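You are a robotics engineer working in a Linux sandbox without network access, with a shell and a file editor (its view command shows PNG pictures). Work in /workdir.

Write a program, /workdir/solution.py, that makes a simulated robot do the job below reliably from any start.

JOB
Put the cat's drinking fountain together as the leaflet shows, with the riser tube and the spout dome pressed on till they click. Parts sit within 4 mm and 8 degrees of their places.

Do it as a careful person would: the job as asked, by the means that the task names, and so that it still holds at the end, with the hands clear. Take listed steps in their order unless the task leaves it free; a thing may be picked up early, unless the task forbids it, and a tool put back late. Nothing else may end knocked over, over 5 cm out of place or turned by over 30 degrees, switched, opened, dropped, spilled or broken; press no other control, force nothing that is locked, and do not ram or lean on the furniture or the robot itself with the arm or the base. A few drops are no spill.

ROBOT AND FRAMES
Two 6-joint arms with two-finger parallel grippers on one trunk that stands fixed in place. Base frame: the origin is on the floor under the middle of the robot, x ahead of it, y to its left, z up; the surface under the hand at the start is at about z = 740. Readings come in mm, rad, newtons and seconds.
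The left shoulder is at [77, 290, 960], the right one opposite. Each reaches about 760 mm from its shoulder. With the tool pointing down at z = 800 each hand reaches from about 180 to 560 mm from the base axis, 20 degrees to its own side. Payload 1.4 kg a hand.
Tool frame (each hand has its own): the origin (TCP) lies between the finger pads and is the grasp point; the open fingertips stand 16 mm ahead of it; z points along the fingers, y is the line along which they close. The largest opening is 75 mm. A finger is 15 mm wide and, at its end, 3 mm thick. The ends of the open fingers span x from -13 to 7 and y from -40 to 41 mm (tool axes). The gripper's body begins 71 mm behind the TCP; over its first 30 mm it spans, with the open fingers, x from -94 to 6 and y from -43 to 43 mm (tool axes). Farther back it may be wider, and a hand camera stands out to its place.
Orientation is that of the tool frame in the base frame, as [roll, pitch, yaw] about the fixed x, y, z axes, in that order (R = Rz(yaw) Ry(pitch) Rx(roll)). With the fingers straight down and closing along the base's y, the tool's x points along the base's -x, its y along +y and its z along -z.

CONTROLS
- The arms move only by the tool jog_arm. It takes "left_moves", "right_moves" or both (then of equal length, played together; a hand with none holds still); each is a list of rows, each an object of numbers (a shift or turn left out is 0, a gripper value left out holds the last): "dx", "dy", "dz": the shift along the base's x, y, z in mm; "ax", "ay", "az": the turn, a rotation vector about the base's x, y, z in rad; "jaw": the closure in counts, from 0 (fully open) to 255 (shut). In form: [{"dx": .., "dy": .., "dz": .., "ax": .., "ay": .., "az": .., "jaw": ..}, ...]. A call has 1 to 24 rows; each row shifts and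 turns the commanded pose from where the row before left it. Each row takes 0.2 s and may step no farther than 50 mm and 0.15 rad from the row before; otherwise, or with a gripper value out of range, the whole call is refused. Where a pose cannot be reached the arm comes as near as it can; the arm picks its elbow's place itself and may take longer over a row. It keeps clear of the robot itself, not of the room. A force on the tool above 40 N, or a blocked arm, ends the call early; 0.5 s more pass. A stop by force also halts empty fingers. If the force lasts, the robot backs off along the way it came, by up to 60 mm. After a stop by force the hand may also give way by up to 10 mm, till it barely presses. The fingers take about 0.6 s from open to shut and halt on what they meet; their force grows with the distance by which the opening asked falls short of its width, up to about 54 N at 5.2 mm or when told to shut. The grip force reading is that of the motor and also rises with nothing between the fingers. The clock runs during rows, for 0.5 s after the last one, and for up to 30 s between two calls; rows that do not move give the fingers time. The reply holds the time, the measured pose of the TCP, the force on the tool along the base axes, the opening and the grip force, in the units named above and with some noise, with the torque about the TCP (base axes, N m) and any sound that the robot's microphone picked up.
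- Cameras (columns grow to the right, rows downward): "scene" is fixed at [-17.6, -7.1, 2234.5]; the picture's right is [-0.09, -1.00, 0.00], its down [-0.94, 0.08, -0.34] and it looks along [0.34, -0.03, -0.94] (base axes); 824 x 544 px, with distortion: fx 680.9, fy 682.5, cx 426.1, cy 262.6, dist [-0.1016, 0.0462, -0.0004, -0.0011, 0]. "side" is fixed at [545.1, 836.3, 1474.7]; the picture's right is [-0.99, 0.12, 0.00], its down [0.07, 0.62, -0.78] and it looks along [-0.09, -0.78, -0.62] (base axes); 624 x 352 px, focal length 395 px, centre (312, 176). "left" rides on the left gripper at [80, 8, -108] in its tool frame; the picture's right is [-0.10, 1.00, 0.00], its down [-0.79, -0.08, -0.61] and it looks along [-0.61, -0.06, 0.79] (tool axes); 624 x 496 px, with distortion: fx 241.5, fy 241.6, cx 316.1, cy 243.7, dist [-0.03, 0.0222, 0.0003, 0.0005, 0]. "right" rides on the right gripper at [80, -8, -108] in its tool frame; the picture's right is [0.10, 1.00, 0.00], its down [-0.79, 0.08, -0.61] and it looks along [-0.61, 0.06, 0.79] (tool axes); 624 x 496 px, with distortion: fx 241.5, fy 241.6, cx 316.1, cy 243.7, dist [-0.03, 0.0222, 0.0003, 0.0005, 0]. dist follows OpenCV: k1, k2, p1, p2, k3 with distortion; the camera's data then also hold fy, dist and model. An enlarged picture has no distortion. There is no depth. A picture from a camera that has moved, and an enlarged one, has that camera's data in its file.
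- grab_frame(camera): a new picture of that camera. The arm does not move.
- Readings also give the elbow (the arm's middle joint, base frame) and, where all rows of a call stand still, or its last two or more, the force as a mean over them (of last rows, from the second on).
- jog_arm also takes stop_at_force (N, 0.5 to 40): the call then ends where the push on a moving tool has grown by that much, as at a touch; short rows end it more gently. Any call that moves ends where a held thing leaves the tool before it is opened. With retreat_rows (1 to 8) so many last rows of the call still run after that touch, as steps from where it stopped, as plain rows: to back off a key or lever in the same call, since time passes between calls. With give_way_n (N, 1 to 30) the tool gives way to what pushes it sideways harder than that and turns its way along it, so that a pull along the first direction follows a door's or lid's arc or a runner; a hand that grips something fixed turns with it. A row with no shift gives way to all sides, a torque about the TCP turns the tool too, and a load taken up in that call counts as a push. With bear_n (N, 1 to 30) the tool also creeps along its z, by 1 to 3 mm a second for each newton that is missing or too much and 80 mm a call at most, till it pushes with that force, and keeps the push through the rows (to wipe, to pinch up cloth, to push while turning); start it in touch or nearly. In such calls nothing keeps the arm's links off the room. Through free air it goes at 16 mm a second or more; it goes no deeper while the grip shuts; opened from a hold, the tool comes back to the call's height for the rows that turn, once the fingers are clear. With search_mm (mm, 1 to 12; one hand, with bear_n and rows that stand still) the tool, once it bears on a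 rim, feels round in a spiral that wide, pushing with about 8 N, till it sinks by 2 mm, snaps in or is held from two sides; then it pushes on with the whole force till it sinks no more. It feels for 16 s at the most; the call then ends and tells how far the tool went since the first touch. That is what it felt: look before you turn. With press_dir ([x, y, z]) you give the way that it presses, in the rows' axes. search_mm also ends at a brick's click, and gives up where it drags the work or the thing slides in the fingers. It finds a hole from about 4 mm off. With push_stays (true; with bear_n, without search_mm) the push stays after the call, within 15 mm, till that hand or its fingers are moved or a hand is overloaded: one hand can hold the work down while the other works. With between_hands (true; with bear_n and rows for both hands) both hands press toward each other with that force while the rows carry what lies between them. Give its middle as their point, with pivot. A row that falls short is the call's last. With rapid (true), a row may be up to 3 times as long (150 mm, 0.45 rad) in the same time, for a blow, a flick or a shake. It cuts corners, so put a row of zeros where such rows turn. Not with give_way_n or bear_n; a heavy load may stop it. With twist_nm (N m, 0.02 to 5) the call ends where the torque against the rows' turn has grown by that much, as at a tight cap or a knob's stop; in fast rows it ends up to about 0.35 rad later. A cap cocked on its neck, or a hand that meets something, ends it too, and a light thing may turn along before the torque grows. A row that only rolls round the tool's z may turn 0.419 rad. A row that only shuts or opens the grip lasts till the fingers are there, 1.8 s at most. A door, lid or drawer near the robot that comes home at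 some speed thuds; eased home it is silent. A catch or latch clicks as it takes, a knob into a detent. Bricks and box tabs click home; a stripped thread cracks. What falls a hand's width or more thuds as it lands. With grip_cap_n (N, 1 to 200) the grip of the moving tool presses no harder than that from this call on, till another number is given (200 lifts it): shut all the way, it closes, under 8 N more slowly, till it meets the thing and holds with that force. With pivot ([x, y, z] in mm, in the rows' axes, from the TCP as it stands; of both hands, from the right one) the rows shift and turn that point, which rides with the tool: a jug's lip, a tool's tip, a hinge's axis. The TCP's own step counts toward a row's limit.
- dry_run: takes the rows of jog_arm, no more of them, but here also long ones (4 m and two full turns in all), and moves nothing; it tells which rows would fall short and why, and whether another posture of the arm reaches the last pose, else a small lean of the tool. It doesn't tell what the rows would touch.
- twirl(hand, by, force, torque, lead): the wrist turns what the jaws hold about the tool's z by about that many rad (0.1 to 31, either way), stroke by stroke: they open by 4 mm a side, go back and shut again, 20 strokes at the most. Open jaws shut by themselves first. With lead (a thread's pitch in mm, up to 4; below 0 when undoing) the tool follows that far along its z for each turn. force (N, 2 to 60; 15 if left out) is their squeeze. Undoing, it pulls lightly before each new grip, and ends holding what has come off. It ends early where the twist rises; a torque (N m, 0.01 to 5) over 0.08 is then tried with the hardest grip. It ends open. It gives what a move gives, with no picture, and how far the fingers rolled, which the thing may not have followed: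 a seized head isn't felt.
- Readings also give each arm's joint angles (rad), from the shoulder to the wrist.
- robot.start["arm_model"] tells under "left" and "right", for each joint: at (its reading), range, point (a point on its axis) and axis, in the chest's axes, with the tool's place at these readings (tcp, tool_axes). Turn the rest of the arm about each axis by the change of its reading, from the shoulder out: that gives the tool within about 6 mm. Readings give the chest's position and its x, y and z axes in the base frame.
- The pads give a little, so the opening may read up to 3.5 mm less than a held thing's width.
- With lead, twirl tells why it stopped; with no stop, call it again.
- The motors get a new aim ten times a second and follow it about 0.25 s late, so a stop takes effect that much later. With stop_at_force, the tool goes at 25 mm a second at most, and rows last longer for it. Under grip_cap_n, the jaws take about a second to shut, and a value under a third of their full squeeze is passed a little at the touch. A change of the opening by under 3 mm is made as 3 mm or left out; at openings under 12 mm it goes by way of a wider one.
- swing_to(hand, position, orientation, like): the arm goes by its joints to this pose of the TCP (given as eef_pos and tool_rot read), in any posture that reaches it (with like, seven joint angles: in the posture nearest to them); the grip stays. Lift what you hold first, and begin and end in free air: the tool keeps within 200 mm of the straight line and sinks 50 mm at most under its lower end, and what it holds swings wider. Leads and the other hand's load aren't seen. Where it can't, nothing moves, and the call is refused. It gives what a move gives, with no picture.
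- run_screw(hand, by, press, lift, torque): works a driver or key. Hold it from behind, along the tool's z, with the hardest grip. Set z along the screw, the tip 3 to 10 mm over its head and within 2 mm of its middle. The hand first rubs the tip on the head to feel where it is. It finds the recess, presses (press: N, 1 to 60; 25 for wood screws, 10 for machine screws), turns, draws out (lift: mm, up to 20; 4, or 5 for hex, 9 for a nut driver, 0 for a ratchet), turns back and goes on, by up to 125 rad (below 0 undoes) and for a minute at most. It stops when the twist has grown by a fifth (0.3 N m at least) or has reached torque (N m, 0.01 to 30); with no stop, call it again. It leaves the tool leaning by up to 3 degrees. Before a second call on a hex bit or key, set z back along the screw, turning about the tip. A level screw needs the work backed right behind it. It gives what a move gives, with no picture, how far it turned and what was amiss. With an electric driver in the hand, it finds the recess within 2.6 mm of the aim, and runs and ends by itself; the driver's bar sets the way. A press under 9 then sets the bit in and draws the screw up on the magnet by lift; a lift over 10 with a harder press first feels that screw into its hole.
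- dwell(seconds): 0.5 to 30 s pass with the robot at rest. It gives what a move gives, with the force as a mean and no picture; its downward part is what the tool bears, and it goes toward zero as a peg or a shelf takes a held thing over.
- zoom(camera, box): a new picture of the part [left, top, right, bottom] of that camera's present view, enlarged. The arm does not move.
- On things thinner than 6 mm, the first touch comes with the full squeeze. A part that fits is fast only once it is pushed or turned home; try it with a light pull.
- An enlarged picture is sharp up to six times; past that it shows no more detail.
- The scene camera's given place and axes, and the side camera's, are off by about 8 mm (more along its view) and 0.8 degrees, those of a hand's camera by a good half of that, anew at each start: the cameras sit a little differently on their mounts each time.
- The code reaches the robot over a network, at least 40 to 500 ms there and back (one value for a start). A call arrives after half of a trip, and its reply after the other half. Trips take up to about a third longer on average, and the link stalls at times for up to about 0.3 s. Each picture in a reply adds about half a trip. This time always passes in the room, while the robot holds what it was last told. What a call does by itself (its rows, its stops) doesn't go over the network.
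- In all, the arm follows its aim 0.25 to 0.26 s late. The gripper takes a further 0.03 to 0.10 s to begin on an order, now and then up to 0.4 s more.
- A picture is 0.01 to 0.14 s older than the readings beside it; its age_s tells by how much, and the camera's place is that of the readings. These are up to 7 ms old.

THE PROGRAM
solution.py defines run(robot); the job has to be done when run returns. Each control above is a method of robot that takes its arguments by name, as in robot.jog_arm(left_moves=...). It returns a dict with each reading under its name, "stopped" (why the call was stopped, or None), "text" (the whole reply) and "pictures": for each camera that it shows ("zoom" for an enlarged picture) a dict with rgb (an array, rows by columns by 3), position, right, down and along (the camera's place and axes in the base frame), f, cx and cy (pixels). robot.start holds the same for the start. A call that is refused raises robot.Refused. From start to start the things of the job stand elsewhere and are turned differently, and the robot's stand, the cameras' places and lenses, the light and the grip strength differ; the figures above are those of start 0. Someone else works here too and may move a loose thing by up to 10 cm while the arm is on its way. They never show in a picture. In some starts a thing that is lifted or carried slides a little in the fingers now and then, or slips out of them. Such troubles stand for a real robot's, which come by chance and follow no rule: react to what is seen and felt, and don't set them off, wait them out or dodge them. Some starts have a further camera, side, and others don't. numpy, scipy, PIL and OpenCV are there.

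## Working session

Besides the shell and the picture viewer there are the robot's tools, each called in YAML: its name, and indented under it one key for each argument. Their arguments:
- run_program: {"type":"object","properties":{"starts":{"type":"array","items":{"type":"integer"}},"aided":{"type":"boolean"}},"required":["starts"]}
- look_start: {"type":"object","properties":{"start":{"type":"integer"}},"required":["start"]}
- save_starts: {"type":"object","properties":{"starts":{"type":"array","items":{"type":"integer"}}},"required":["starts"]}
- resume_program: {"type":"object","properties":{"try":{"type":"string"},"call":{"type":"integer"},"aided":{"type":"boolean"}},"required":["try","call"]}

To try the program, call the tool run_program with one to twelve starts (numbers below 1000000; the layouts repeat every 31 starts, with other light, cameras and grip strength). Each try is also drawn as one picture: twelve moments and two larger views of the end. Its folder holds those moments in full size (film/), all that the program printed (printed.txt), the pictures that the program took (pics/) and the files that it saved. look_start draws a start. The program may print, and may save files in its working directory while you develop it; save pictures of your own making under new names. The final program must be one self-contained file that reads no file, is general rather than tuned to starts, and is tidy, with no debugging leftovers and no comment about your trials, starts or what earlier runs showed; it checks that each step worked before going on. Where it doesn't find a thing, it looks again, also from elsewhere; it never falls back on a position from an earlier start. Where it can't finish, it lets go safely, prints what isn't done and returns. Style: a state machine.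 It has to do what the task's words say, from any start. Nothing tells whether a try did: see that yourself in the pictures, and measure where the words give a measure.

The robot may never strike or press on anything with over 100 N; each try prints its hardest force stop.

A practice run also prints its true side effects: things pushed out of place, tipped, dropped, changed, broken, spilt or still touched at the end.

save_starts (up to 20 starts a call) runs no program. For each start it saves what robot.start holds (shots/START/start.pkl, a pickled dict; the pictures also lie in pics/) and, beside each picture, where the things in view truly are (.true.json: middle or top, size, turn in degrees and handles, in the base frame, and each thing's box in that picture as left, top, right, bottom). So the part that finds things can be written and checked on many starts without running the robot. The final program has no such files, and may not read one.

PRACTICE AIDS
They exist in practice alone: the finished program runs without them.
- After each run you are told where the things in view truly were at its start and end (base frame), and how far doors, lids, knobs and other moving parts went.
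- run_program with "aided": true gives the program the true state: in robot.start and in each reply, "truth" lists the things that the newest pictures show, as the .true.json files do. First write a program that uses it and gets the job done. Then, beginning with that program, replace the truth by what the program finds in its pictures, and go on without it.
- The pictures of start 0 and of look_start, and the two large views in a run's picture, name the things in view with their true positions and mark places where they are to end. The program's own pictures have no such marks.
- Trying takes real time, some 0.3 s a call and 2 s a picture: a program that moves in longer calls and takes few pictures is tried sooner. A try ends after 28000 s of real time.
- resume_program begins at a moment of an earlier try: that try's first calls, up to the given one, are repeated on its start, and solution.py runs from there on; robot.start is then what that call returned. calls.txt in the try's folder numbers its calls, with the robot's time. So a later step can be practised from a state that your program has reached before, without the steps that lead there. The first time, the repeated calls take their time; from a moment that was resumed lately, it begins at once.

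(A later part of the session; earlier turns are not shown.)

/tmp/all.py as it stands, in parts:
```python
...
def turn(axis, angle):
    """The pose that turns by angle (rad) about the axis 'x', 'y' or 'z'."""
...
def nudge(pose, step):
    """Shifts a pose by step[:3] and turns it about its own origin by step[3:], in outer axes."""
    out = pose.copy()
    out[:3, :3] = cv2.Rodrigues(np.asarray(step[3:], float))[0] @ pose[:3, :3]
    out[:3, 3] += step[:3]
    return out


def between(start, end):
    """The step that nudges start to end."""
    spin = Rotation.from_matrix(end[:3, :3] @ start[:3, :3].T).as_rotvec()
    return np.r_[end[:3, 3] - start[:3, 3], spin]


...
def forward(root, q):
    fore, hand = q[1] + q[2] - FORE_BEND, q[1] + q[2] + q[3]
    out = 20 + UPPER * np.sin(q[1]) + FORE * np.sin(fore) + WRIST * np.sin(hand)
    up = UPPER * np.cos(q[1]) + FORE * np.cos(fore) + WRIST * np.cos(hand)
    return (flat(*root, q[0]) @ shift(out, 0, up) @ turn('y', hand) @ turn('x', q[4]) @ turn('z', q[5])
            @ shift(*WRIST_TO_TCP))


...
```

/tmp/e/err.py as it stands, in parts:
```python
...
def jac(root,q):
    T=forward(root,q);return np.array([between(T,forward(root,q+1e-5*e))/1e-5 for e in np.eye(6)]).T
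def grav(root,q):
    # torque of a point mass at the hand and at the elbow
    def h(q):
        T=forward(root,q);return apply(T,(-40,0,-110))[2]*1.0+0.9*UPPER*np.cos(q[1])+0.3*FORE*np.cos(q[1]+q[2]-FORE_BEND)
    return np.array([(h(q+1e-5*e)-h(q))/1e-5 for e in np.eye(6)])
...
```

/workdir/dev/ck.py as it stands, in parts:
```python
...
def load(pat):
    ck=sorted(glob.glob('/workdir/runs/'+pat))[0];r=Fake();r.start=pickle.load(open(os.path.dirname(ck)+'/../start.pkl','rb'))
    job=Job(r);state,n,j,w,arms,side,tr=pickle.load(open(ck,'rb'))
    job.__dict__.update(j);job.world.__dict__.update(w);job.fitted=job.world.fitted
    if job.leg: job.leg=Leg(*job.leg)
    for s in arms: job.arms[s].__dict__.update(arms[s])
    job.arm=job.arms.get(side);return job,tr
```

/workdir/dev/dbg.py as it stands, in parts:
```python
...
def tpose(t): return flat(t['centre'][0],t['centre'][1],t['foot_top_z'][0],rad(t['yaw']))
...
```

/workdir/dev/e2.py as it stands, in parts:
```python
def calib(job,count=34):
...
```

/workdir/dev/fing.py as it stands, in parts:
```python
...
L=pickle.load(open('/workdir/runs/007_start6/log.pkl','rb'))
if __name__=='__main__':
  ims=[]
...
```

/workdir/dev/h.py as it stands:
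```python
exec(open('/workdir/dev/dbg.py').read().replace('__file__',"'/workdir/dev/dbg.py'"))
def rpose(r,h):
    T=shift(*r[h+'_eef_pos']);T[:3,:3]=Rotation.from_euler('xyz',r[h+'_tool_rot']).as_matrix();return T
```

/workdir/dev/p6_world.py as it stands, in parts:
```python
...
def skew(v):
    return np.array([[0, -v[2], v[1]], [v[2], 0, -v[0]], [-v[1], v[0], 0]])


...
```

resume_program:
  try: "025_start15"
  call: 51
  aided: true

```text
start 15: the program ran to its end; ended at 468 s after 190 calls; force stops 0; side effects: none; picture: runs/026_start15/film.png
truly, at the start (base frame, mm): fountain tank middle [506.0, -109.0, 782.0], turned -164.0 degrees; fountain pump middle [680.0, -61.0, 763.0], turned -146.0 degrees; foam block middle [431.0, 28.0, 755.0], turned -50.0 degrees; pump cover middle [410.0, 187.0, 760.0], turned -115.0 degrees; filter deck middle [582.0, 152.0, 752.0], turned 174.0 degrees; carbon filter middle [454.0, 339.0, 749.0], turned -23.0 degrees; drinking plate middle [582.0, -426.0, 754.0], turned -19.0 degrees; riser tube middle [381.0, -302.0, 790.0], turned -72.0 degrees; spout dome middle [411.0, -466.0, 757.0], turned -58.0 degrees; drying stand middle [393.0, -340.0, 753.0], turned -72.0 degrees
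truly, at the end (base frame, mm): fountain tank middle [506.0, -109.0, 782.0], turned -164.0 degrees; fountain pump middle [680.0, -61.0, 763.0], turned -146.0 degrees; foam block middle [431.0, 28.0, 755.0], turned -50.0 degrees; pump cover middle [410.0, 187.0, 760.0], turned -115.0 degrees; filter deck middle [582.0, 152.0, 752.0], turned 174.0 degrees; carbon filter middle [454.0, 339.0, 749.0], turned -23.0 degrees; drinking plate middle [582.0, -426.0, 754.0], turned -19.0 degrees; riser tube middle [381.0, -302.0, 790.0], turned -72.0 degrees; spout dome middle [411.0, -466.0, 757.0], turned -58.0 degrees; drying stand middle [393.0, -340.0, 753.0], turned -72.0 degrees; leaflet middle [864.0, 17.0, 873.0], turned -100.0 degrees
end 241 calls []
```

```bash
cd /workdir; cat > /tmp/e/cal.py <<'E'
exec(open('/tmp/e/err.py').read().split('for run in')[0])
from scipy.optimize import least_squares
rows=pickle.load(open('/workdir/runs/%s/calib.pkl'%sys.argv[1],'rb'))
rows=[r for r in rows if r['match']>0.55 and r['share']>0.4]
tr=rows[0]['truth'];T0=tpose(tr)
def model(kind,x,r):
    q=r['q'];root=r['root'];g=grav(root,q);d=np.zeros(6);k=12
    if 'j' in kind: d+=x[k:k+6]*0.03;k+=6
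    if 'g' in kind: d[1:5]+=x[k:k+4]*g[1:5]*5e-5;k+=4
    if 'k' in kind: d[3:5]+=x[k:k+2]*np.tanh(g[3:5]/5)*0.02;k+=2
    if 'l' in kind: d+=x[k:k+6]*np.tanh(r['lead']/0.003)*0.01;k+=6
    if 'a' in kind: d+=x[k:k+6]*q*0.02;k+=6
    if 'h' in kind: d+=x[k:k+6]*np.sin(q)*0.02+x[k+6:k+12]*np.cos(q)*0.02;k+=12
    if 'H' in kind: d+=x[k:k+6]*np.sin(2*q)*0.02+x[k+6:k+12]*np.cos(2*q)*0.02;k+=12
    T=forward(root,q+d)
    if 's' in kind: T=nudge(T,np.kron(np.eye(2),turn('z',q[0])[:3,:3])@(x[k:k+6]*np.r_[5,5,5,.05,.05,.05]));k+=6
    return T
N=dict(j=6,g=4,k=2,l=6,a=6,s=6,h=12,H=12)
for side in('left','right'):
    R=[r for r in rows if r['side']==side];print(side,len(R))
    for kind in('s','j','js','jg','jk','jl','ja','jgk','jgkl','jgkla','jgklh','jgklH'):
        def res(x,raw=False):
            tank=nudge(T0,x[:6]*np.r_[1,1,.3,.003,.003,.01]);mount=nudge(R[-1]['mount'],x[6:12]*np.r_[1,1,1,.005,.005,.005]);out=[]
            for r in R:
                T=model(kind,x,r);true=tank@inv(r['fit'])@r['cam']@inv(mount);out.append(between(T,true))
            out=np.array(out)
            if raw: return out
            return np.r_[(out/np.r_[1,1,1,.004,.004,.004]).ravel(),x]
        s=least_squares(res,np.zeros(12+sum(N[c] for c in kind)),loss='soft_l1');o=res(s.x,True)
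        print('  %-6s'%kind,np.r_[o[:,:3].std(0),deg(o[:,3:].std(0))],'|',s.x[:3].round(1),s.x[6:12].round(1),'|',deg(s.x[12:18]*.03),s.x[18:].round(1))
E
OMP_NUM_THREADS=1 python /tmp/e/cal.py 026_start15
```

```text
Still running in the background as job /tmp/bash_jobs.1000/cdc45185d068 (pid 6111).
```

```bash
kill -- -$(cat /tmp/bash_jobs.1000/cdc45185d068/pid); cd /workdir; cat > /tmp/e/cal.py <<'E'
exec(open('/tmp/e/err.py').read().split('for run in')[0])
rows=pickle.load(open('/workdir/runs/%s/calib.pkl'%sys.argv[1],'rb'))
rows=[r for r in rows if r['match']>0.55 and r['share']>0.4]
tr=rows[0]['truth'];T0=tpose(tr)
def feat(kind,r):
    q=r['q'];g=r['g'];I=np.eye(6);c=[np.zeros((6,0))]
    if 'j' in kind: c.append(I*0.03)
    if 'g' in kind: c.append((I*g*5e-5)[:,1:5])
    if 'k' in kind: c.append((I*np.tanh(g/5)*0.02)[:,3:5])
    if 'l' in kind: c.append(I*np.tanh(r['lead']/0.003)*0.01)
    if 'a' in kind: c.append(I*q*0.02)
    if 'h' in kind: c+=[I*np.sin(q)*.02,I*np.cos(q)*.02]
    if 'H' in kind: c+=[I*np.sin(2*q)*.02,I*np.cos(2*q)*.02]
    return np.hstack(c)
S=np.r_[1,1,1,.004,.004,.004];ST=np.r_[1,1,.3,.003,.003,.01];SM=np.r_[1,1,1,.005,.005,.005];SS=np.r_[5,5,5,.05,.05,.05]
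def adj(p): return np.block([[np.eye(3),-skew(p)],[np.zeros((3,3)),np.eye(3)]])
for r in rows: r['g']=grav(r['root'],r['q'])
def solve(R,kind):
    F=[feat(kind,r) for r in R];nf=F[0].shape[1];x=np.zeros(12+nf+6)
    for it in range(4):
        tank=nudge(T0,x[:6]*ST);mount=nudge(R[-1]['mount'],x[6:12]*SM);A=[];y=[]
        for r,f in zip(R,F):
            q=r['q']+f@x[12:12+nf];T=forward(r['root'],q);ax=np.kron(np.eye(2),turn('z',q[0])[:3,:3])*SS*('s' in kind);T=nudge(T,ax@x[-6:])
            true=tank@inv(r['fit'])@r['cam']@inv(mount);y.append(between(T,true)/S)
            A.append(np.hstack([-adj(true[:3,3]-tank[:3,3])*ST,adj(true[:3,3]-(true@mount)[:3,3])@np.kron(np.eye(2),true[:3,:3])*SM,jac(r['root'],q)@f,ax])/S[:,None])
        y=np.array(y);w=np.repeat(1/np.sqrt(1+(y**2).mean(1)/4),6)[:,None];A=np.vstack(A)*w
        x+=np.linalg.solve(A.T@A+np.eye(len(x)),A.T@(y.ravel()*w[:,0])-x)
    return x,y*S
if __name__=='__main__':
  for side in('left','right'):
    R=[r for r in rows if r['side']==side];print(side,len(R))
    for kind in('s','j','js','jg','jk','jl','ja','jgk','jgkl','jgkla','jgklh','jgklH'):
        x,o=solve(R,kind)
        print('  %-6s'%kind,np.r_[o[:,:3].std(0),deg(o[:,3:].std(0))],'|',x[6:12].round(1),'|',deg(x[12:18]*.03).round(1),x[18:-6].round(1))
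E
OMP_NUM_THREADS=1 timeout 200 python /tmp/e/cal.py 026_start15
```

```text
left 46
  s      [1.13 0.92 1.85 0.16 0.2  0.37] | [ 0.9 -2.3 -1.8  1.7  0.4 -5.1] | [-1.2  0.8 -1.1 -1.6 -0.4  0.2] []
  j      [0.86 0.86 0.64 0.09 0.09 0.14] | [ 0.9  0.3 -0.6  0.2  0.1 -0.4] | [ 1.1 -0.3  1.1 -1.2  2.6 -1.9] []
  js     [0.86 0.86 0.41 0.08 0.09 0.15] | [ 1.1  0.4 -1.2  0.2  0.1 -0.4] | [ 1.   0.2  0.8 -1.3  2.8 -1.9] []
  jg     [0.87 0.86 0.45 0.08 0.09 0.14] | [ 1.   0.4 -0.4  0.2  0.2 -0.4] | [ 1.1 -1.2  1.3 -1.1  2.6 -1.9] [-0.3  0.  -0.6 -0.7]
  jk     [0.86 0.87 0.66 0.08 0.08 0.14] | [ 0.8  0.3 -0.4  0.2 -0.  -0.4] | [ 1.1 -0.3  1.2 -0.8  2.6 -1.9] [ 0.3 -0.1]
  jl     [0.26 0.26 0.49 0.08 0.08 0.1 ] | [ 0.7  0.1 -1.7  0.1  0.1 -0.2] | [ 1.  -0.   0.8 -1.1  2.6 -2. ] [-0.3 -0.   0.  -0.  -0.1 -0.1]
  ja     [0.86 0.87 0.45 0.08 0.08 0.14] | [ 1.1  0.3 -0.6  0.2 -0.2 -0.4] | [ 0.9 -0.6  1.4 -0.6  2.6 -1.9] [-0.1  0.2 -0.2 -0.3 -0.3  0. ]
  jgk    [0.86 0.87 0.45 0.08 0.08 0.14] | [ 1.   0.4 -0.3  0.2  0.  -0.4] | [ 1.1 -1.2  1.2 -0.7  2.6 -1.9] [-0.4 -0.  -0.7 -0.1  0.3 -0.1]
  jgkl   [0.3  0.28 0.29 0.06 0.07 0.08] | [ 0.7  0.1 -1.3  0.2 -0.2 -0.3] | [ 1.  -0.9  1.2 -0.7  2.6 -2. ] [-0.3  0.2 -0.6 -0.4  0.3 -0.1 -0.3 -0.1  0.  -0.  -0.1 -0. ]
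  jgkla  [0.27 0.29 0.3  0.06 0.07 0.07] | [ 0.7  0.1 -0.9  0.1 -0.5 -0.2] | [ 1.1 -0.6  1.5 -0.3  2.6 -2. ] [-0.1  0.1  0.1 -0.1  0.1 -0.1 -0.3 -0.1  0.  -0.  -0.1 -0.1  0.1  0.2 -0.2 -0.3 -0.1  0.1]
  jgklh  [0.27 0.29 0.28 0.07 0.07 0.07] | [ 0.8  0.1 -0.7  0.1 -0.5 -0.2] | [ 0.6 -0.4  1.1 -0.4  2.4 -2. ] [ 0.2  0.1 -0.  -0.   0.2 -0.1 -0.3 -0.1  0.  -0.  -0.1 -0.1 -0.2  0.5  0.1 -0.4 -0.2  0.1  0.3 -0.   0.3  0.1  0.1  0. ]
  jgklH  [0.26 0.28 0.3  0.06 0.07 0.07] | [ 0.8  0.1 -0.7  0.1 -0.5 -0.2] | [ 0.9 -0.1  1.1 -0.5  2.5 -2. ] [ 0.3  0.1 -0.   0.   0.2 -0.1 -0.3 -0.1  0.   0.  -0.1 -0.1 -0.1  0.3  0.1 -0.  -0.2  0.1  0.  -0.2  0.1  0.2  0.   0. ]
right 46
  s      [1.54 1.78 3.24 0.15 0.25 0.56] | [ 0.8  3.9  2.6 -0.8 -0.5  6.3] | [-3.6 -2.  -1.5  1.6  2.  -0.9] []
  j      [0.69 1.06 0.67 0.1  0.13 0.14] | [ 0.7  0.4  1.5  0.3 -0.6 -0. ] | [-2.3 -0.   0.8  2.4 -2.8  2.6] []
  js     [0.72 1.18 0.52 0.09 0.12 0.14] | [ 0.5  0.1  2.5  0.4 -0.6  0.2] | [-2.4 -0.4  1.4  2.5 -3.   2.7] []
  jg     [0.64 1.09 0.57 0.1  0.12 0.14] | [ 0.7  0.4  1.8  0.3 -0.8 -0. ] | [-2.3  0.6 -0.5  2.4 -2.8  2.6] [ 0.2 -1.  -0.5  0.5]
  jk     [0.62 1.07 0.69 0.09 0.11 0.14] | [ 0.7  0.4  1.6  0.2 -0.7 -0. ] | [-2.3  0.   0.8  2.2 -2.8  2.6] [-0.2  0. ]
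  jl     [0.57 0.42 0.57 0.09 0.1  0.09] | [ 0.8  0.6  0.4  0.3 -0.7 -0.1] | [-2.3  0.4  0.4  2.5 -2.8  2.7] [-0.3 -0.2 -0.   0.  -0.1 -0.1]
  ja     [0.69 1.06 0.56 0.1  0.13 0.15] | [ 0.8  0.5  0.7  0.3 -0.8 -0. ] | [-2.   0.8 -0.6  2.5 -2.8  2.6] [-0.5 -0.1  0.3  0.1 -0.  -0. ]
  jgk    [0.61 1.09 0.58 0.09 0.12 0.14] | [ 0.6  0.5  1.8  0.3 -0.8 -0. ] | [-2.3  0.6 -0.4  2.3 -2.8  2.6] [ 0.2 -0.8 -0.3  0.6 -0.1 -0. ]
  jgkl   [0.45 0.44 0.44 0.09 0.11 0.09] | [ 0.8  0.6  0.8  0.4 -0.9 -0.1] | [-2.3  0.9 -0.7  2.4 -2.8  2.7] [ 0.2 -0.8 -0.3  0.3 -0.1 -0.  -0.4 -0.1  0.   0.  -0.1 -0.1]
  jgkla  [0.44 0.44 0.41 0.09 0.1  0.1 ] | [ 0.8  0.6  0.8  0.4 -0.8 -0.1] | [-2.2  1.  -1.7  2.3 -2.8  2.7] [ 0.3 -0.9 -0.2  0.1 -0.2 -0.1 -0.3 -0.1 -0.   0.  -0.1 -0.1 -0.1  0.4  0.4  0.3  0.1 -0. ]
  jgklh  [0.47 0.44 0.38 0.09 0.1  0.1 ] | [ 0.8  0.6  0.8  0.4 -0.8 -0.1] | [-1.8  1.2 -0.7  1.8 -2.5  2.7] [ 0.1 -0.7 -0.3  0.1 -0.1 -0.1 -0.3 -0.1 -0.   0.  -0.1 -0.1 -0.3 -0.  -0.2  0.7  0.1 -0.  -0.4 -0.3 -0.4  0.2 -0.3 -0. ]
  jgklH  [0.45 0.42 0.4  0.09 0.1  0.09] | [ 0.8  0.6  0.7  0.4 -0.8 -0.1] | [-2.2  1.3 -0.8  2.4 -2.8  2.6] [ 0.2 -0.7 -0.3  0.1 -0.1 -0.1 -0.3 -0.1 -0.   0.  -0.1 -0.1 -0.1 -0.  -0.3  0.2  0.1 -0.1 -0.  -0.2  0.  -0.2 -0.1 -0. ]
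```

```bash
cd /workdir; cat > /tmp/e/cal2.py <<'E'
__name__='x'
exec(open('/tmp/e/cal.py').read())
for side in('left','right'):
    R=[r for r in rows if r['side']==side];x,o=solve(R,'jg');print(side)
    dq=np.array([np.linalg.solve((lambda J:J.T@J+np.eye(6)*1e4)(jac(r['root'],r['q'])/S[:,None]),(jac(r['root'],r['q'])/S[:,None]).T@(e/S)) for r,e in zip(R,o)])*1000
    L=np.array([r['lead'] for r in R])*1000;mv=np.diff([r['q'] for r in R],axis=0,prepend=[R[0]['q']])*1000
    i=np.argsort(L[:,0]);print(' '.join('%.1f:%.1f%s'%(L[k,0],dq[k,0],'(%d)'%mv[k,0] if R[k]['rep'] else '') for k in i))
    for j in range(6): print(j,'corr lead %.2f'%np.corrcoef(np.sign(L[:,j]),dq[:,j])[0,1],'slope %.2f'%np.polyfit(np.sign(L[:,j]),dq[:,j],1)[0],'sd %.2f'%dq[:,j].std(),'g corr %.2f'%np.corrcoef([r['g'][j]+1e-9*k for k,r in enumerate(R)],dq[:,j])[0,1],'|lead| %.1f'%np.abs(L[:,j]).mean())
E
OMP_NUM_THREADS=1 timeout 200 python /tmp/e/cal2.py 026_start15
```

```text
left
-11.3:2.7 -8.8:2.7(-11) -8.8:1.0 -8.7:1.3 -8.0:2.4 -8.0:1.4 -7.9:0.5 -7.5:0.5 -7.2:-0.1(-75) -7.1:2.2(-37) -6.8:2.7 -6.7:1.5 -6.7:1.9 -6.1:1.3(-13) -6.0:2.1 -5.8:2.3(-14) -5.7:3.9(-13) -5.4:0.6 -5.3:1.8 -5.1:2.6 -5.0:-0.8 -4.6:3.8(-18) -4.3:2.9 -2.7:3.0 -1.6:1.1(-5) 2.1:-2.4 2.4:-1.0 2.8:-3.2(38) 2.8:-2.4 3.7:-2.7 4.4:-3.2 4.5:-2.1 4.6:-2.3 5.3:-1.6(21) 5.3:-2.7(24) 5.4:-1.7 5.4:-1.5 5.9:-3.1 6.1:-3.6 6.1:-0.6 6.2:-1.7(59) 6.2:-2.1 6.5:-2.4 6.6:-2.7 7.3:-2.5 10.4:-0.6
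0 corr lead -0.89 slope -2.00 sd 2.23 g corr -0.26 |lead| 5.9
1 corr lead -0.49 slope -0.57 sd 1.14 g corr 0.24 |lead| 16.5
2 corr lead 0.14 slope 0.21 sd 1.39 g corr 0.18 |lead| 11.1
3 corr lead -0.30 slope -0.31 sd 1.03 g corr -0.38 |lead| 11.9
4 corr lead -0.38 slope -0.64 sd 1.67 g corr -0.21 |lead| 10.5
5 corr lead -0.14 slope -0.18 sd 1.22 g corr 0.01 |lead| 9.3
right
-8.6:1.4 -7.9:2.6 -7.4:4.0(-20) -7.0:2.3 -6.7:2.4 -6.4:0.7(-16) -6.1:2.2 -6.0:1.9 -5.7:1.3(-43) -5.5:2.6(-24) -5.5:0.3 -5.1:0.4(-15) -4.7:4.2(-36) -4.1:1.7 -3.9:3.2 -3.9:4.0(-49) -3.5:0.5 -2.9:2.4(-21) -2.3:4.2 -1.7:2.6 -1.5:2.4 1.1:-2.9 1.9:-0.9 2.0:-0.9 2.4:-2.9 2.7:-4.1 3.1:-3.8 3.2:-3.2 3.3:-0.4 3.6:-2.8 3.8:-2.8(15) 3.8:-2.4 4.0:-1.3 4.3:-0.8 4.7:-0.2 4.7:-0.9(30) 4.8:-1.7 4.9:-2.6(2) 5.3:-2.1 5.4:-1.3 5.8:-3.9 7.2:-0.6 7.8:-0.6 7.8:-1.7(13) 9.0:-1.4 9.1:-2.4
0 corr lead -0.87 slope -2.10 sd 2.39 g corr 0.02 |lead| 4.8
1 corr lead -0.22 slope -0.38 sd 1.66 g corr -0.12 |lead| 16.1
2 corr lead 0.07 slope 0.14 sd 1.88 g corr -0.62 |lead| 9.8
3 corr lead 0.15 slope 0.32 sd 2.10 g corr 0.58 |lead| 8.8
4 corr lead -0.27 slope -0.47 sd 1.72 g corr -0.13 |lead| 7.1
5 corr lead -0.27 slope -0.33 sd 1.20 g corr -0.17 |lead| 8.4
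```

```bash
cd /workdir; cat > /tmp/e/cal3.py <<'E'
__name__='x'
exec(open('/tmp/e/cal.py').read())
for side in('left','right'):
    R=[r for r in rows if r['side']==side];print(side)
    L=np.array([r['lead'] for r in R])*1000;G=np.array([r['g'] for r in R])
    for j in range(1,5):
        i=np.argsort(G[:,j]);print(j,' '.join('%d:%.0f%s'%(G[k,j],L[k,j],'*'*R[k]['rep']) for k in i))
E
OMP_NUM_THREADS=1 timeout 200 python /tmp/e/cal3.py 026_start15;  grep -E '^#(6[89]|7[0-9]|8[0-3]) ' runs/025_start15/joints.txt | cut -c1-220
```

```text
left
1 -804:11* -799:19 -798:17 -796:21 -788:11 -785:-28* -780:10 -779:-28* -774:9 -771:5 -736:-21* -731:-24 -722:6 -718:13 -715:17 -714:-22 -711:6 -704:12 -704:-17 -700:15 -700:-21 -697:13* -694:-32* -690:17* -682:-16 -679:21 -677:11 -676:-26 -674:17 -668:-16* -663:6* -661:9 -657:13* -653:-20 -639:16 -620:-19 -619:-22 -591:13* -583:-16 -565:-18 -565:-16 -560:13 -557:-19* -556:-17 -538:-17 -537:-23
2 -393:21 -388:4 -387:12 -385:11 -384:21 -384:19 -384:13* -383:13 -383:13 -383:19* -382:-4 -382:-8* -382:-12 -381:8 -381:9 -380:12 -379:23* -378:1 -378:-11* -376:-7 -376:11 -375:13* -374:4* -373:12 -373:-18 -372:8 -372:-15* -370:-11 -370:3 -370:-16* -368:9 -368:-20 -368:-20 -367:-4 -367:15 -366:-1 -363:13 -362:4* -362:-6 -362:-6 -362:0 -362:28* -362:-15 -354:5* -351:4 -347:7
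3 -89:-10 -88:-13 -85:-18* -82:9 -82:17* -82:-16 -80:-17 -77:-21 -76:-17 -74:-13 -73:-11 -72:9* -68:-16 -64:12 -64:1 -59:-13 -59:14* -59:-18* -58:-13 -57:-13 -56:-17 -56:-17 -55:-21* -55:2 -53:-13 -51:-6* -51:-20* -50:8 -50:2* -49:-11 -48:-7 -46:9 -46:18 -44:21 -44:-1 -43:13 -43:7* -42:-24* -41:17 -40:16 -35:10 -34:-0 -34:7 -31:4 -27:3* -19:2
4 -36:-10 -35:-14* -33:4* -33:-11 -31:-12 -29:-12 -28:-14 -28:-12 -27:-10 -26:6* -24:8 -22:-10 -17:12 -16:-12 -14:-13 -12:-13 -11:12 -4:-11* -4:-14 -4:-13* -3:7 -3:10 -3:11 -1:6 0:-15 1:-15* 2:-7 2:8 2:-14 4:-11* 4:8* 4:7 6:12 6:8* 7:9 8:4 9:8 10:12 11:8* 16:-13 17:6 19:-13* 20:11 22:16 28:9 30:13*
right
1 -757:25* -748:21* -748:16 -746:21 -737:24 -728:21 -713:9 -705:13* -700:19 -698:5 -693:-31 -688:-17 -688:12 -673:14 -663:-18* -657:10 -650:22 -648:-20 -639:16 -633:-20 -633:11 -631:21 -616:-18 -612:11 -607:16* -602:17* -597:-13 -597:-17 -592:18 -587:18 -572:-15 -563:-19* -561:17* -542:-17 -539:-14 -530:-12 -529:-19 -528:12* -521:-16* -517:-17 -511:3 -492:12* -449:-19 -409:9 -365:-13 -349:-11*
2 -376:-5 -376:-1* -372:0 -370:13 -369:7* -369:2 -368:-13* -367:-5 -364:-1 -362:0 -360:-5* -359:-15* -358:-5 -358:3 -357:-18* -357:6 -356:-25 -356:-3 -355:-20 -354:-9 -353:5 -352:-5 -351:5 -348:4 -347:-11* -345:1* -344:-2 -343:-15 -343:23 -342:-27 -342:-2* -340:5 -339:-14 -339:-16 -339:-10 -339:-13 -338:-19* -338:-32* -335:-8 -331:-27 -331:8 -330:-3* -329:-10 -327:3 -322:9 -321:-14
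3 -81:-12* -80:-3 -78:10 -71:3 -66:10* -56:-12 -55:-1* -54:8 -52:-1 -52:-6 -51:-3 -50:-2 -49:12* -43:7 -42:15* -41:-8 -39:-2* -38:16 -37:-14 -35:17 -35:10 -34:-8* -33:-2 -33:10* -30:11 -28:13 -25:7 -19:-15 -17:13 -17:13 -16:1 -16:24 -16:-0* -14:23* -13:11 -13:-7 -11:1 -10:15* -9:4 -8:23 -8:0* -5:3 -5:-4 -4:5 0:-4 3:16
4 -33:-11 -25:-11* -24:-10 -24:-4 -22:-6 -22:-5 -19:-11* -17:-7 -16:-8 -16:-0* -13:-11 -13:1* -9:9 -9:-5 -8:3 -6:8 -4:-9 -3:10* -1:-10 2:10 3:-6* 3:-5 4:7 5:-3* 5:-9 5:-5* 5:6 7:11* 9:7 10:4 12:-4 13:6* 13:10 16:8 18:-4* 18:4 20:-10* 20:8 20:4 23:8 23:6 24:9 24:12 25:8 27:6 28:9
#69 r follow 24 lead [ -177   889 -1147  -498  -609 -2116] moved [ -171   900 -1171  -479  -599 -2107] lag [ -6 -11  24 -19  -9 -10] sag [-1 -5  1 -5 -1  3] F [2.4 0.8 0.4] op 55.9
#71 r follow 4 lead [  20  -40  116 -159   87   33] moved [  11  -29  121 -154   73   23] lag [  9 -11  -5  -5  14  10] sag [ -2 -14   8 -10  -1   2] F [ 1.9  0.2 -0.7] op 55.9
#73 r follow 7 lead [  18   69   55 -116   24   16] moved [  14   47   37 -111   22   13] lag [ 4 22 18 -4  3  3] sag [ -2 -12   2  -8   1   3] F [ 1.6 -0.4  0. ] op 55.9
#74 r follow 11 lead [   0  -94 -244  328   13   -9] moved [  -5 -104 -221  307    4   -5] lag [  5  10 -23  21   9  -4] sag [-2 -9  7 -6 -3  2] F [-3.9 -0.1 -0.6] op 55.9
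#75 r follow 6 lead [   8   32  148 -127  -22    9] moved [   4   53  118 -107  -14    6] lag [  4 -21  30 -21  -8   3] sag [-2  0 -0 -0 -3  2] F [1.  0.3 0.8] op 55.9
#77 r follow 2 lead [ -1 -20  79 -96 -14 -13] moved [ -2   0  65 -80  -7  -9] lag [  1 -20  13 -16  -7  -4] sag [-2 -9  9 -6 -2  2] F [ 1.8  0.4 -0.8] op 55.9
#79 r follow 7 lead [  -0   65   69 -129   16    2] moved [  -0   46   66 -125    9    1] lag [ 0 19  3 -4  7  1] sag [-2 -9 12 -9 -2  2] F [-2.4 -1.5 -0.5] op 55.9
#81 r relax 1 lead [0 0 0 0 0 0] moved [ 1 -7  4  3  1 -0] lag [-1  7 -4 -3 -1  0] sag [-2 -7  9 -6 -2  2] F [-0.7 -0.2 -0.2] op 35.4
#82 r follow 4 lead [  0 -64 -52 106   2  -2] moved [ -0 -43 -30  92  -0  -1] lag [  0 -22 -22  14   2  -1] sag [-2 -7  9 -6 -2  2] F [-0.3  0.6 -2. ] op 35.4
```

```bash
cd /workdir && wc -l dev/p*.py && cat dev/p1_geom.py dev/p2_shape.py
```

```text
    77 dev/p1_geom.py
   145 dev/p2_shape.py
    93 dev/p3_parts.py
   225 dev/p4_fit.py
   215 dev/p5_arm.py
   229 dev/p6_world.py
   411 dev/p7_plan.py
   229 dev/p8_find.py
   468 dev/p9_job.py
    13 dev/plot.py
  2105 total
import collections
import contextlib
import copy
import itertools

import cv2
import numpy as np
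from scipy.spatial import ConvexHull
from scipy.spatial.transform import Rotation

# ---------------------------------------------------------------- poses (4 x 4 matrices, mm)


def turn(axis, angle):
    """The pose that turns by angle (rad) about the axis 'x', 'y' or 'z'."""
    pose = np.eye(4)
    i, j = {'x': (1, 2), 'y': (2, 0), 'z': (0, 1)}[axis]
    pose[i, i] = pose[j, j] = np.cos(angle)
    pose[j, i] = np.sin(angle)
    pose[i, j] = -np.sin(angle)
    return pose


def shift(x=0.0, y=0.0, z=0.0):
    pose = np.eye(4)
    pose[:3, 3] = x, y, z
    return pose


def flat(x, y, z, yaw):
    return shift(x, y, z) @ turn('z', yaw)


def inv(pose):
    out = np.eye(4)
    out[:3, :3] = pose[:3, :3].T
    out[:3, 3] = -pose[:3, :3].T @ pose[:3, 3]
    return out


def apply(pose, points):
    return np.asarray(points, float) @ pose[:3, :3].T + pose[:3, 3]


def nudge(pose, step):
    """Shifts a pose by step[:3] and turns it about its own origin by step[3:], in outer axes."""
    out = pose.copy()
    out[:3, :3] = cv2.Rodrigues(np.asarray(step[3:], float))[0] @ pose[:3, :3]
    out[:3, 3] += step[:3]
    return out


def between(start, end):
    """The step that nudges start to end."""
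    spin = Rotation.from_matrix(end[:3, :3] @ start[:3, :3].T).as_rotvec()
    return np.r_[end[:3, 3] - start[:3, 3], spin]


def yaw_of(pose):
    return np.arctan2(pose[1, 0] - pose[0, 1], pose[0, 0] + pose[1, 1])


def lean_of(pose):
    return np.arccos(np.clip(pose[2, 2], -1, 1))


def wrap(angle, period=2 * np.pi):
    return (angle + period / 2) % period - period / 2


def norm(vectors, axis=-1):
    return np.linalg.norm(vectors, axis=axis)


rad = np.radians
deg = np.degrees

# ---------------------------------------------------------------- shapes


def loft(rings, at=(0, 0), arc=3, caps=(True, True)):
    """Triangles through rounded rectangles (half x, half y, corner radius, z), given from the
    bottom round the outside to the top; caps says which ends are closed."""
    loops = []
    for half_x, half_y, radius, z in rings:
        loop = []
        for k, (sx, sy) in enumerate(((1, 1), (-1, 1), (-1, -1), (1, -1))):
            for a in (k + np.linspace(0, 1, arc)) * np.pi / 2:
                loop.append((at[0] + sx * (half_x - radius) + radius * np.cos(a),
                             at[1] + sy * (half_y - radius) + radius * np.sin(a), z))
        loops.append(np.array(loop))
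    if caps[0]:
        loops.insert(0, np.tile([*at, rings[0][3]], (4 * arc, 1)))
    if caps[1]:
        loops.append(np.tile([*at, rings[-1][3]], (4 * arc, 1)))
    return skin(loops)


def skin(loops):
    faces = []
    for low, high in zip(loops, loops[1:]):
        low_next, high_next = np.roll(low, -1, 0), np.roll(high, -1, 0)
        faces += [np.stack([low, low_next, high_next], 1), np.stack([low, high_next, high], 1)]
    faces = np.concatenate(faces)
    return faces[norm(np.cross(faces[:, 1] - faces[:, 0], faces[:, 2] - faces[:, 0])) > 1e-6]


def ridge(half_x, half_y, low, high, at=(0, 0)):
    return loft([(half_x, half_y, 0, low), (half_x, half_y, 0, high)], at, 1, (False, True))


def soft_block(half_x, half_y, high, radius):
    rings = []
    for a in rad([-90, -45, -0.01, 0.01, 45, 90]):
        inset = radius * (1 - np.cos(a))
        z = (high - radius if a > 0 else radius) + radius * np.sin(a)
        rings.append((half_x - inset, half_y - inset, radius - inset, z))
    return loft(rings)


def lathe(profile, at=(0, 0), caps=(False, False), arc=7):
    return loft([(r, r, r, z) for r, z in profile], at, arc, caps)


def ring_mark(radius, z, at=(0, 0)):
    """A dark disc on a top face."""
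    a = np.linspace(0, 2 * np.pi, 24, endpoint=False)
    return np.c_[at[0] + radius * np.cos(a), at[1] + radius * np.sin(a), np.full(24, z)], -1


def box_mark(half_x, half_y, z, at=(0, 0)):
    """A dark rectangle on a top face."""
    signs = np.array([(1, 1), (-1, 1), (-1, -1), (1, -1)])
    return np.c_[signs * (half_x, half_y) + at, np.full(4, z)], -1


def wall_mark(x, half_x, y, low, high, shade):
    """A light (shade 1) or dark (-1) rectangle on a wall that faces -y."""
    return np.array([(x - half_x, y, low), (x + half_x, y, low),
                     (x + half_x, y, high), (x - half_x, y, high)], float), shade


class Shape:
    """A rigid body: its triangles, and points along every line that may show as an edge.
    tint is the mix of red, green and blue in which it stands out from its background."""

    def __init__(self, solids, marks=(), tint=(0, 0, 1), step=3.0):
        self.faces = np.concatenate(solids)
        self.corners = np.unique(self.faces.reshape(-1, 3).round(2), axis=0)
        lines = []
        for solid in solids:
            normals = np.cross(solid[:, 1] - solid[:, 0], solid[:, 2] - solid[:, 0])
            normals /= norm(normals)[:, None]
            waiting = {}
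            for face, normal in zip(solid.round(4) + 0.0, normals):
                for k in range(3):
                    a, b = face[k], face[k - 2]
                    other = waiting.pop((*b, *a), None)
                    if other is None:
                        waiting[(*a, *b)] = normal
                    elif other @ normal < 0.9995 and np.cross(normal, other) @ (b - a) > 0:
                        sharp = other @ normal < 0.77 and abs(normal[2] - other[2]) > 0.3
                        lines.append((a, b, normal, other, sharp * np.sign(normal[2] - other[2])))
        for mark, shade in marks:
            normal = np.cross(mark[1] - mark[0], mark[2] - mark[1])
            normal /= norm(normal)
            lines += [(a, b, normal, normal, shade) for a, b in zip(mark, np.roll(mark, -1, 0))]
        rows = []
        for a, b, first, second, shade in lines:
            length = norm(b - a)
            count = max(1, int(round(length / step)))
            for k in range(count):
                rows.append(np.r_[a + (b - a) * (k + 0.5) / count, (b - a) / length, first, second,
                                  shade, length / count])
        rows = np.array(rows)
        self.points, self.along, self.first, self.second = np.split(rows[:, :12], 4, 1)
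        self.shade, self.length = rows[:, 12], rows[:, 13]
        self.tint = np.tile(np.float32(tint), (len(rows), 1))

    def squashed(self, scale):
        """A copy of a block that is scaled along its axes."""
        block = copy.copy(self)
        block.faces, block.corners, block.points = self.faces * scale, self.corners * scale, self.points * scale
        return block

    def joined(self, other, pose):
        """A copy with another shape fixed to it at a pose."""
        whole = copy.copy(self)
        for field, values in vars(other).items():
            if field in ('faces', 'corners', 'points'):
                values = apply(pose, values)
            elif field in ('along', 'first', 'second'):
                values = values @ pose[:3, :3].T
            setattr(whole, field, np.concatenate([getattr(self, field), values]))
        return whole

    def edges_seen(self, eye):
        """Indices of the edge points that show from eye, which of them are outline, and on which
        side (1 left, -1 right) the body or its lighter face lies."""
        first = np.einsum('ij,ij->i', self.first, eye - self.points) > 0
        second = np.einsum('ij,ij->i', self.second, eye - self.points) > 0
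        index = np.flatnonzero((first != second) | ((self.shade != 0) & first))
        index = index[~hidden(self.faces, eye, self.points[index], 0.25)]
        outline = first[index] != second[index]
        return index, outline, np.where(outline, np.where(first[index], 1, -1), self.shade[index])


def hidden(faces, eye, points, slack):
    """Which of the points lie more than slack behind one of the triangles, as seen from eye."""
    faces = faces - eye
    normals = np.cross(faces[:, 1] - faces[:, 0], faces[:, 2] - faces[:, 0])
    offsets = np.einsum('ij,ij->i', normals, faces[:, 0])
    front = offsets < 0
    faces, planes = faces[front], normals[front] / offsets[front, None]
    rays = points - eye
    rays = (rays * (1 - slack / norm(rays))[:, None]).astype(np.float32)
    hit = rays @ planes.T.astype(np.float32) > 1
    for k in range(3):
        hit &= rays @ np.cross(faces[:, k], faces[:, k - 2]).T.astype(np.float32) <= 0
    return hit.any(1)
```

```bash
cd /workdir && cat dev/p3_parts.py
```

```text
# ---------------------------------------------------------------- the parts
# Each frame has its origin in the middle of the underside; +y points to the riser's side.

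TABLE = 740.0
AXIS_Y = 36.0
LEAFLET_FACE = shift(0, -95.5) @ turn('x', rad(-28))
GREY, DARK, BLUE = (0, 0, 1), (-0.7, -0.3, 0), (-0.7, 0, 0.7)


def tray(half_x, half_y, radius, low, high, wall, floor, closed=True):
    return loft([(half_x, half_y, radius, low), (half_x, half_y, radius, high),
                 (half_x - wall, half_y - wall, radius - wall, high),
                 (half_x - wall, half_y - wall, radius - wall, floor)], arc=5, caps=(closed, True))


def collar(radius, low, high):
    return lathe([(radius, low), (radius, high), (8.8, high), (8.8, low)], (0, AXIS_Y))


def make_shapes():
    wall = [(2.9, 0), (1.45, 0.39), (0.39, 1.45), (0, 2.9)]
    wall += [(1.5 - 1.5 * np.cos(a), 83.5 + 1.5 * np.sin(a)) for a in np.linspace(0, np.pi, 7)] + [(3, 4)]
    tank = [loft([(85 - inset, 75 - inset, 7.8 - inset, z) for inset, z in wall], arc=5)]
    tank += [ridge(1.4, 34.7, 4, 12.2, (s * 24.2, 14.75)) for s in (-1, 1)]
    tank += [ridge(24, 1.4, 4, 12.2, (0, y)) for y in (-18.6, 7.8, 48.1)]
    tank += [ridge(4, 2.6, 4, 53.8, (s * 79, t * 50)) for s in (-1, 1) for t in (-1, 1)]
    deck = [tray(80.5, 70.5, 5, 0, 9, 3, 3), collar(14, 3, 24)]
    deck += [ridge(37.2, 1.3, 3, 8.3, (0, -28 + s * 25.2)) for s in (-1, 1)]
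    deck += [ridge(1.3, 15.1, 3, 8.3, (s * 47.2, -28)) for s in (-1, 1)]
    dome = lathe([(12.3, 0), (12.3, 16), (25, 16.01), (25, 24.8), (16, 31.5), (6, 34)], caps=(True, True), arc=9)
    board = loft([(210, 1, 0, z) for z in np.linspace(0, 300, 16)], arc=1)
    return {
        'tank': Shape(tank),
        'pump': Shape([soft_block(22, 18, 34, 1.7), lathe([(5, 34), (5, 43.6), (4, 46)], (0, 8), (False, True))],
                      [wall_mark(k * 5.05, 1.3, -18, 10, 27, 1) for k in range(-3, 4)], DARK, 2.0),
        'foam': Shape([soft_block(22, 11, 30, 1.5)], (), (0.3, 0.6, -0.7), 2.0),
        'cover': Shape([loft([(29, 38, 1.2, 0), (29, 38, 1.2, 40)])], [ring_mark(8.75, 40, (0, 21.25))],
                       (-0.7, 0.7, 0.2), 2.0),
        'riser': Shape([lathe([(5.3, 0), (8, 0), (8, 85), (5.3, 85), (5.3, 0.01)])], (), BLUE, 2.0),
        'deck': Shape(deck),
        'filter': Shape([soft_block(45, 23, 18, 1.0)],
                        [box_mark(12.5, 17.9, 18.5, (k * 28, 0)) for k in (-1, 0, 1)], GREY, 2.0),
        'plate': Shape([tray(85, 75, 8, 6, 16, 3, 9, False), collar(16, 9, 27)],
                       [box_mark(1.5, 15, 9.2, (k * 8.75, -40)) for k in range(-4, 5)]),
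        'dome': Shape([dome], [ring_mark(3.5, 34)], BLUE, 2.0),
        'stand': Shape([soft_block(65, 25, 8, 1.2), lathe([(7.6, 8), (7.6, 18)], (40, 0), (False, True))],
                       (), (-0.3, 0, 0.7)),
        'leaflet': Shape([apply(LEAFLET_FACE, board)], (), GREY, 6.0),
    }


SHAPES = make_shapes()

# The leaflet's steps, each with its part's place in the tank's frame.
PLACES = {'pump': shift(0, 28, 4), 'foam': shift(0, -5.5, 4), 'cover': shift(0, 14.75, 4),
          'riser': shift(0, AXIS_Y, 38), 'deck': shift(0, 0, 54), 'filter': shift(0, -28, 57),
          'plate': shift(0, 0, 79), 'dome': shift(0, AXIS_Y, 108)}
FIXTURES = ('stand', 'leaflet')
ROUND_PARTS = ('riser', 'dome')
# Into how many equal turns about its axis a thing looks and fits the same.
SYMMETRY = dict.fromkeys(SHAPES, 1) | {'foam': 2, 'filter': 2} | dict.fromkeys(ROUND_PARTS, 24)

# ---------------------------------------------------------------- the hand
# Cross-sections of a finger in the tool's frame: z, x from, x to, y from, y to.
FINGER = np.array([(-62, -92, 7.7, 2.5, 24), (-54, -80, 7.7, 2.2, 22.6), (-40, -56, 7, 1.4, 17.8),
                   (-20, -37.2, 7.4, 1.1, 8.3), (0, -19.3, 5.2, 0, 5.4), (10, -11.2, 6, 0, 3.3),
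                   (16, -5.6, 5, 0, 2.6)])
TIP = 16.0
WIDEST = 75.0


def finger_solids(opening, fat=0.0):
    solids = []
    for side in (1, -1):
        loops = []
        for z, x0, x1, y0, y1 in FINGER:
            x0, x1, y0, y1 = x0 - fat, x1 + fat, y0 + opening / 2 - fat, y1 + opening / 2 + fat
            loop = np.array([(x1, y0, z), (x1, y1, z), (x0, y1 - 0.1 * (y1 - y0), z), (x0, y0, z)])
            loops.append(((loop + (0, 0, fat)) * (1, side, 1))[::side])
        solids.append(skin([np.tile(loops[0].mean(0), (4, 1)), *loops, np.tile(loops[-1].mean(0), (4, 1))]))
    return solids


HAND_BODY = loft([(53, 70, 0, -100), (53, 70, 0, -57)], (-43, 0), 1)
HAND_WRIST = loft([(45, 45, 0, -250), (45, 45, 0, -100)], (-44, 0), 1)
HAND_CAMERA = loft([(55, 24, 0, -145), (55, 24, 0, -100)], (58, 0), 1)
LINK = loft([(45, 42, 0, -50), (45, 42, 0, 290)], arc=1)
TRUNK = loft([(140, 400, 0, 850), (140, 400, 0, 930)], arc=1)


def hand_faces(opening):
    return np.concatenate([*finger_solids(opening, 0.9), HAND_BODY, HAND_WRIST, HAND_CAMERA])
```

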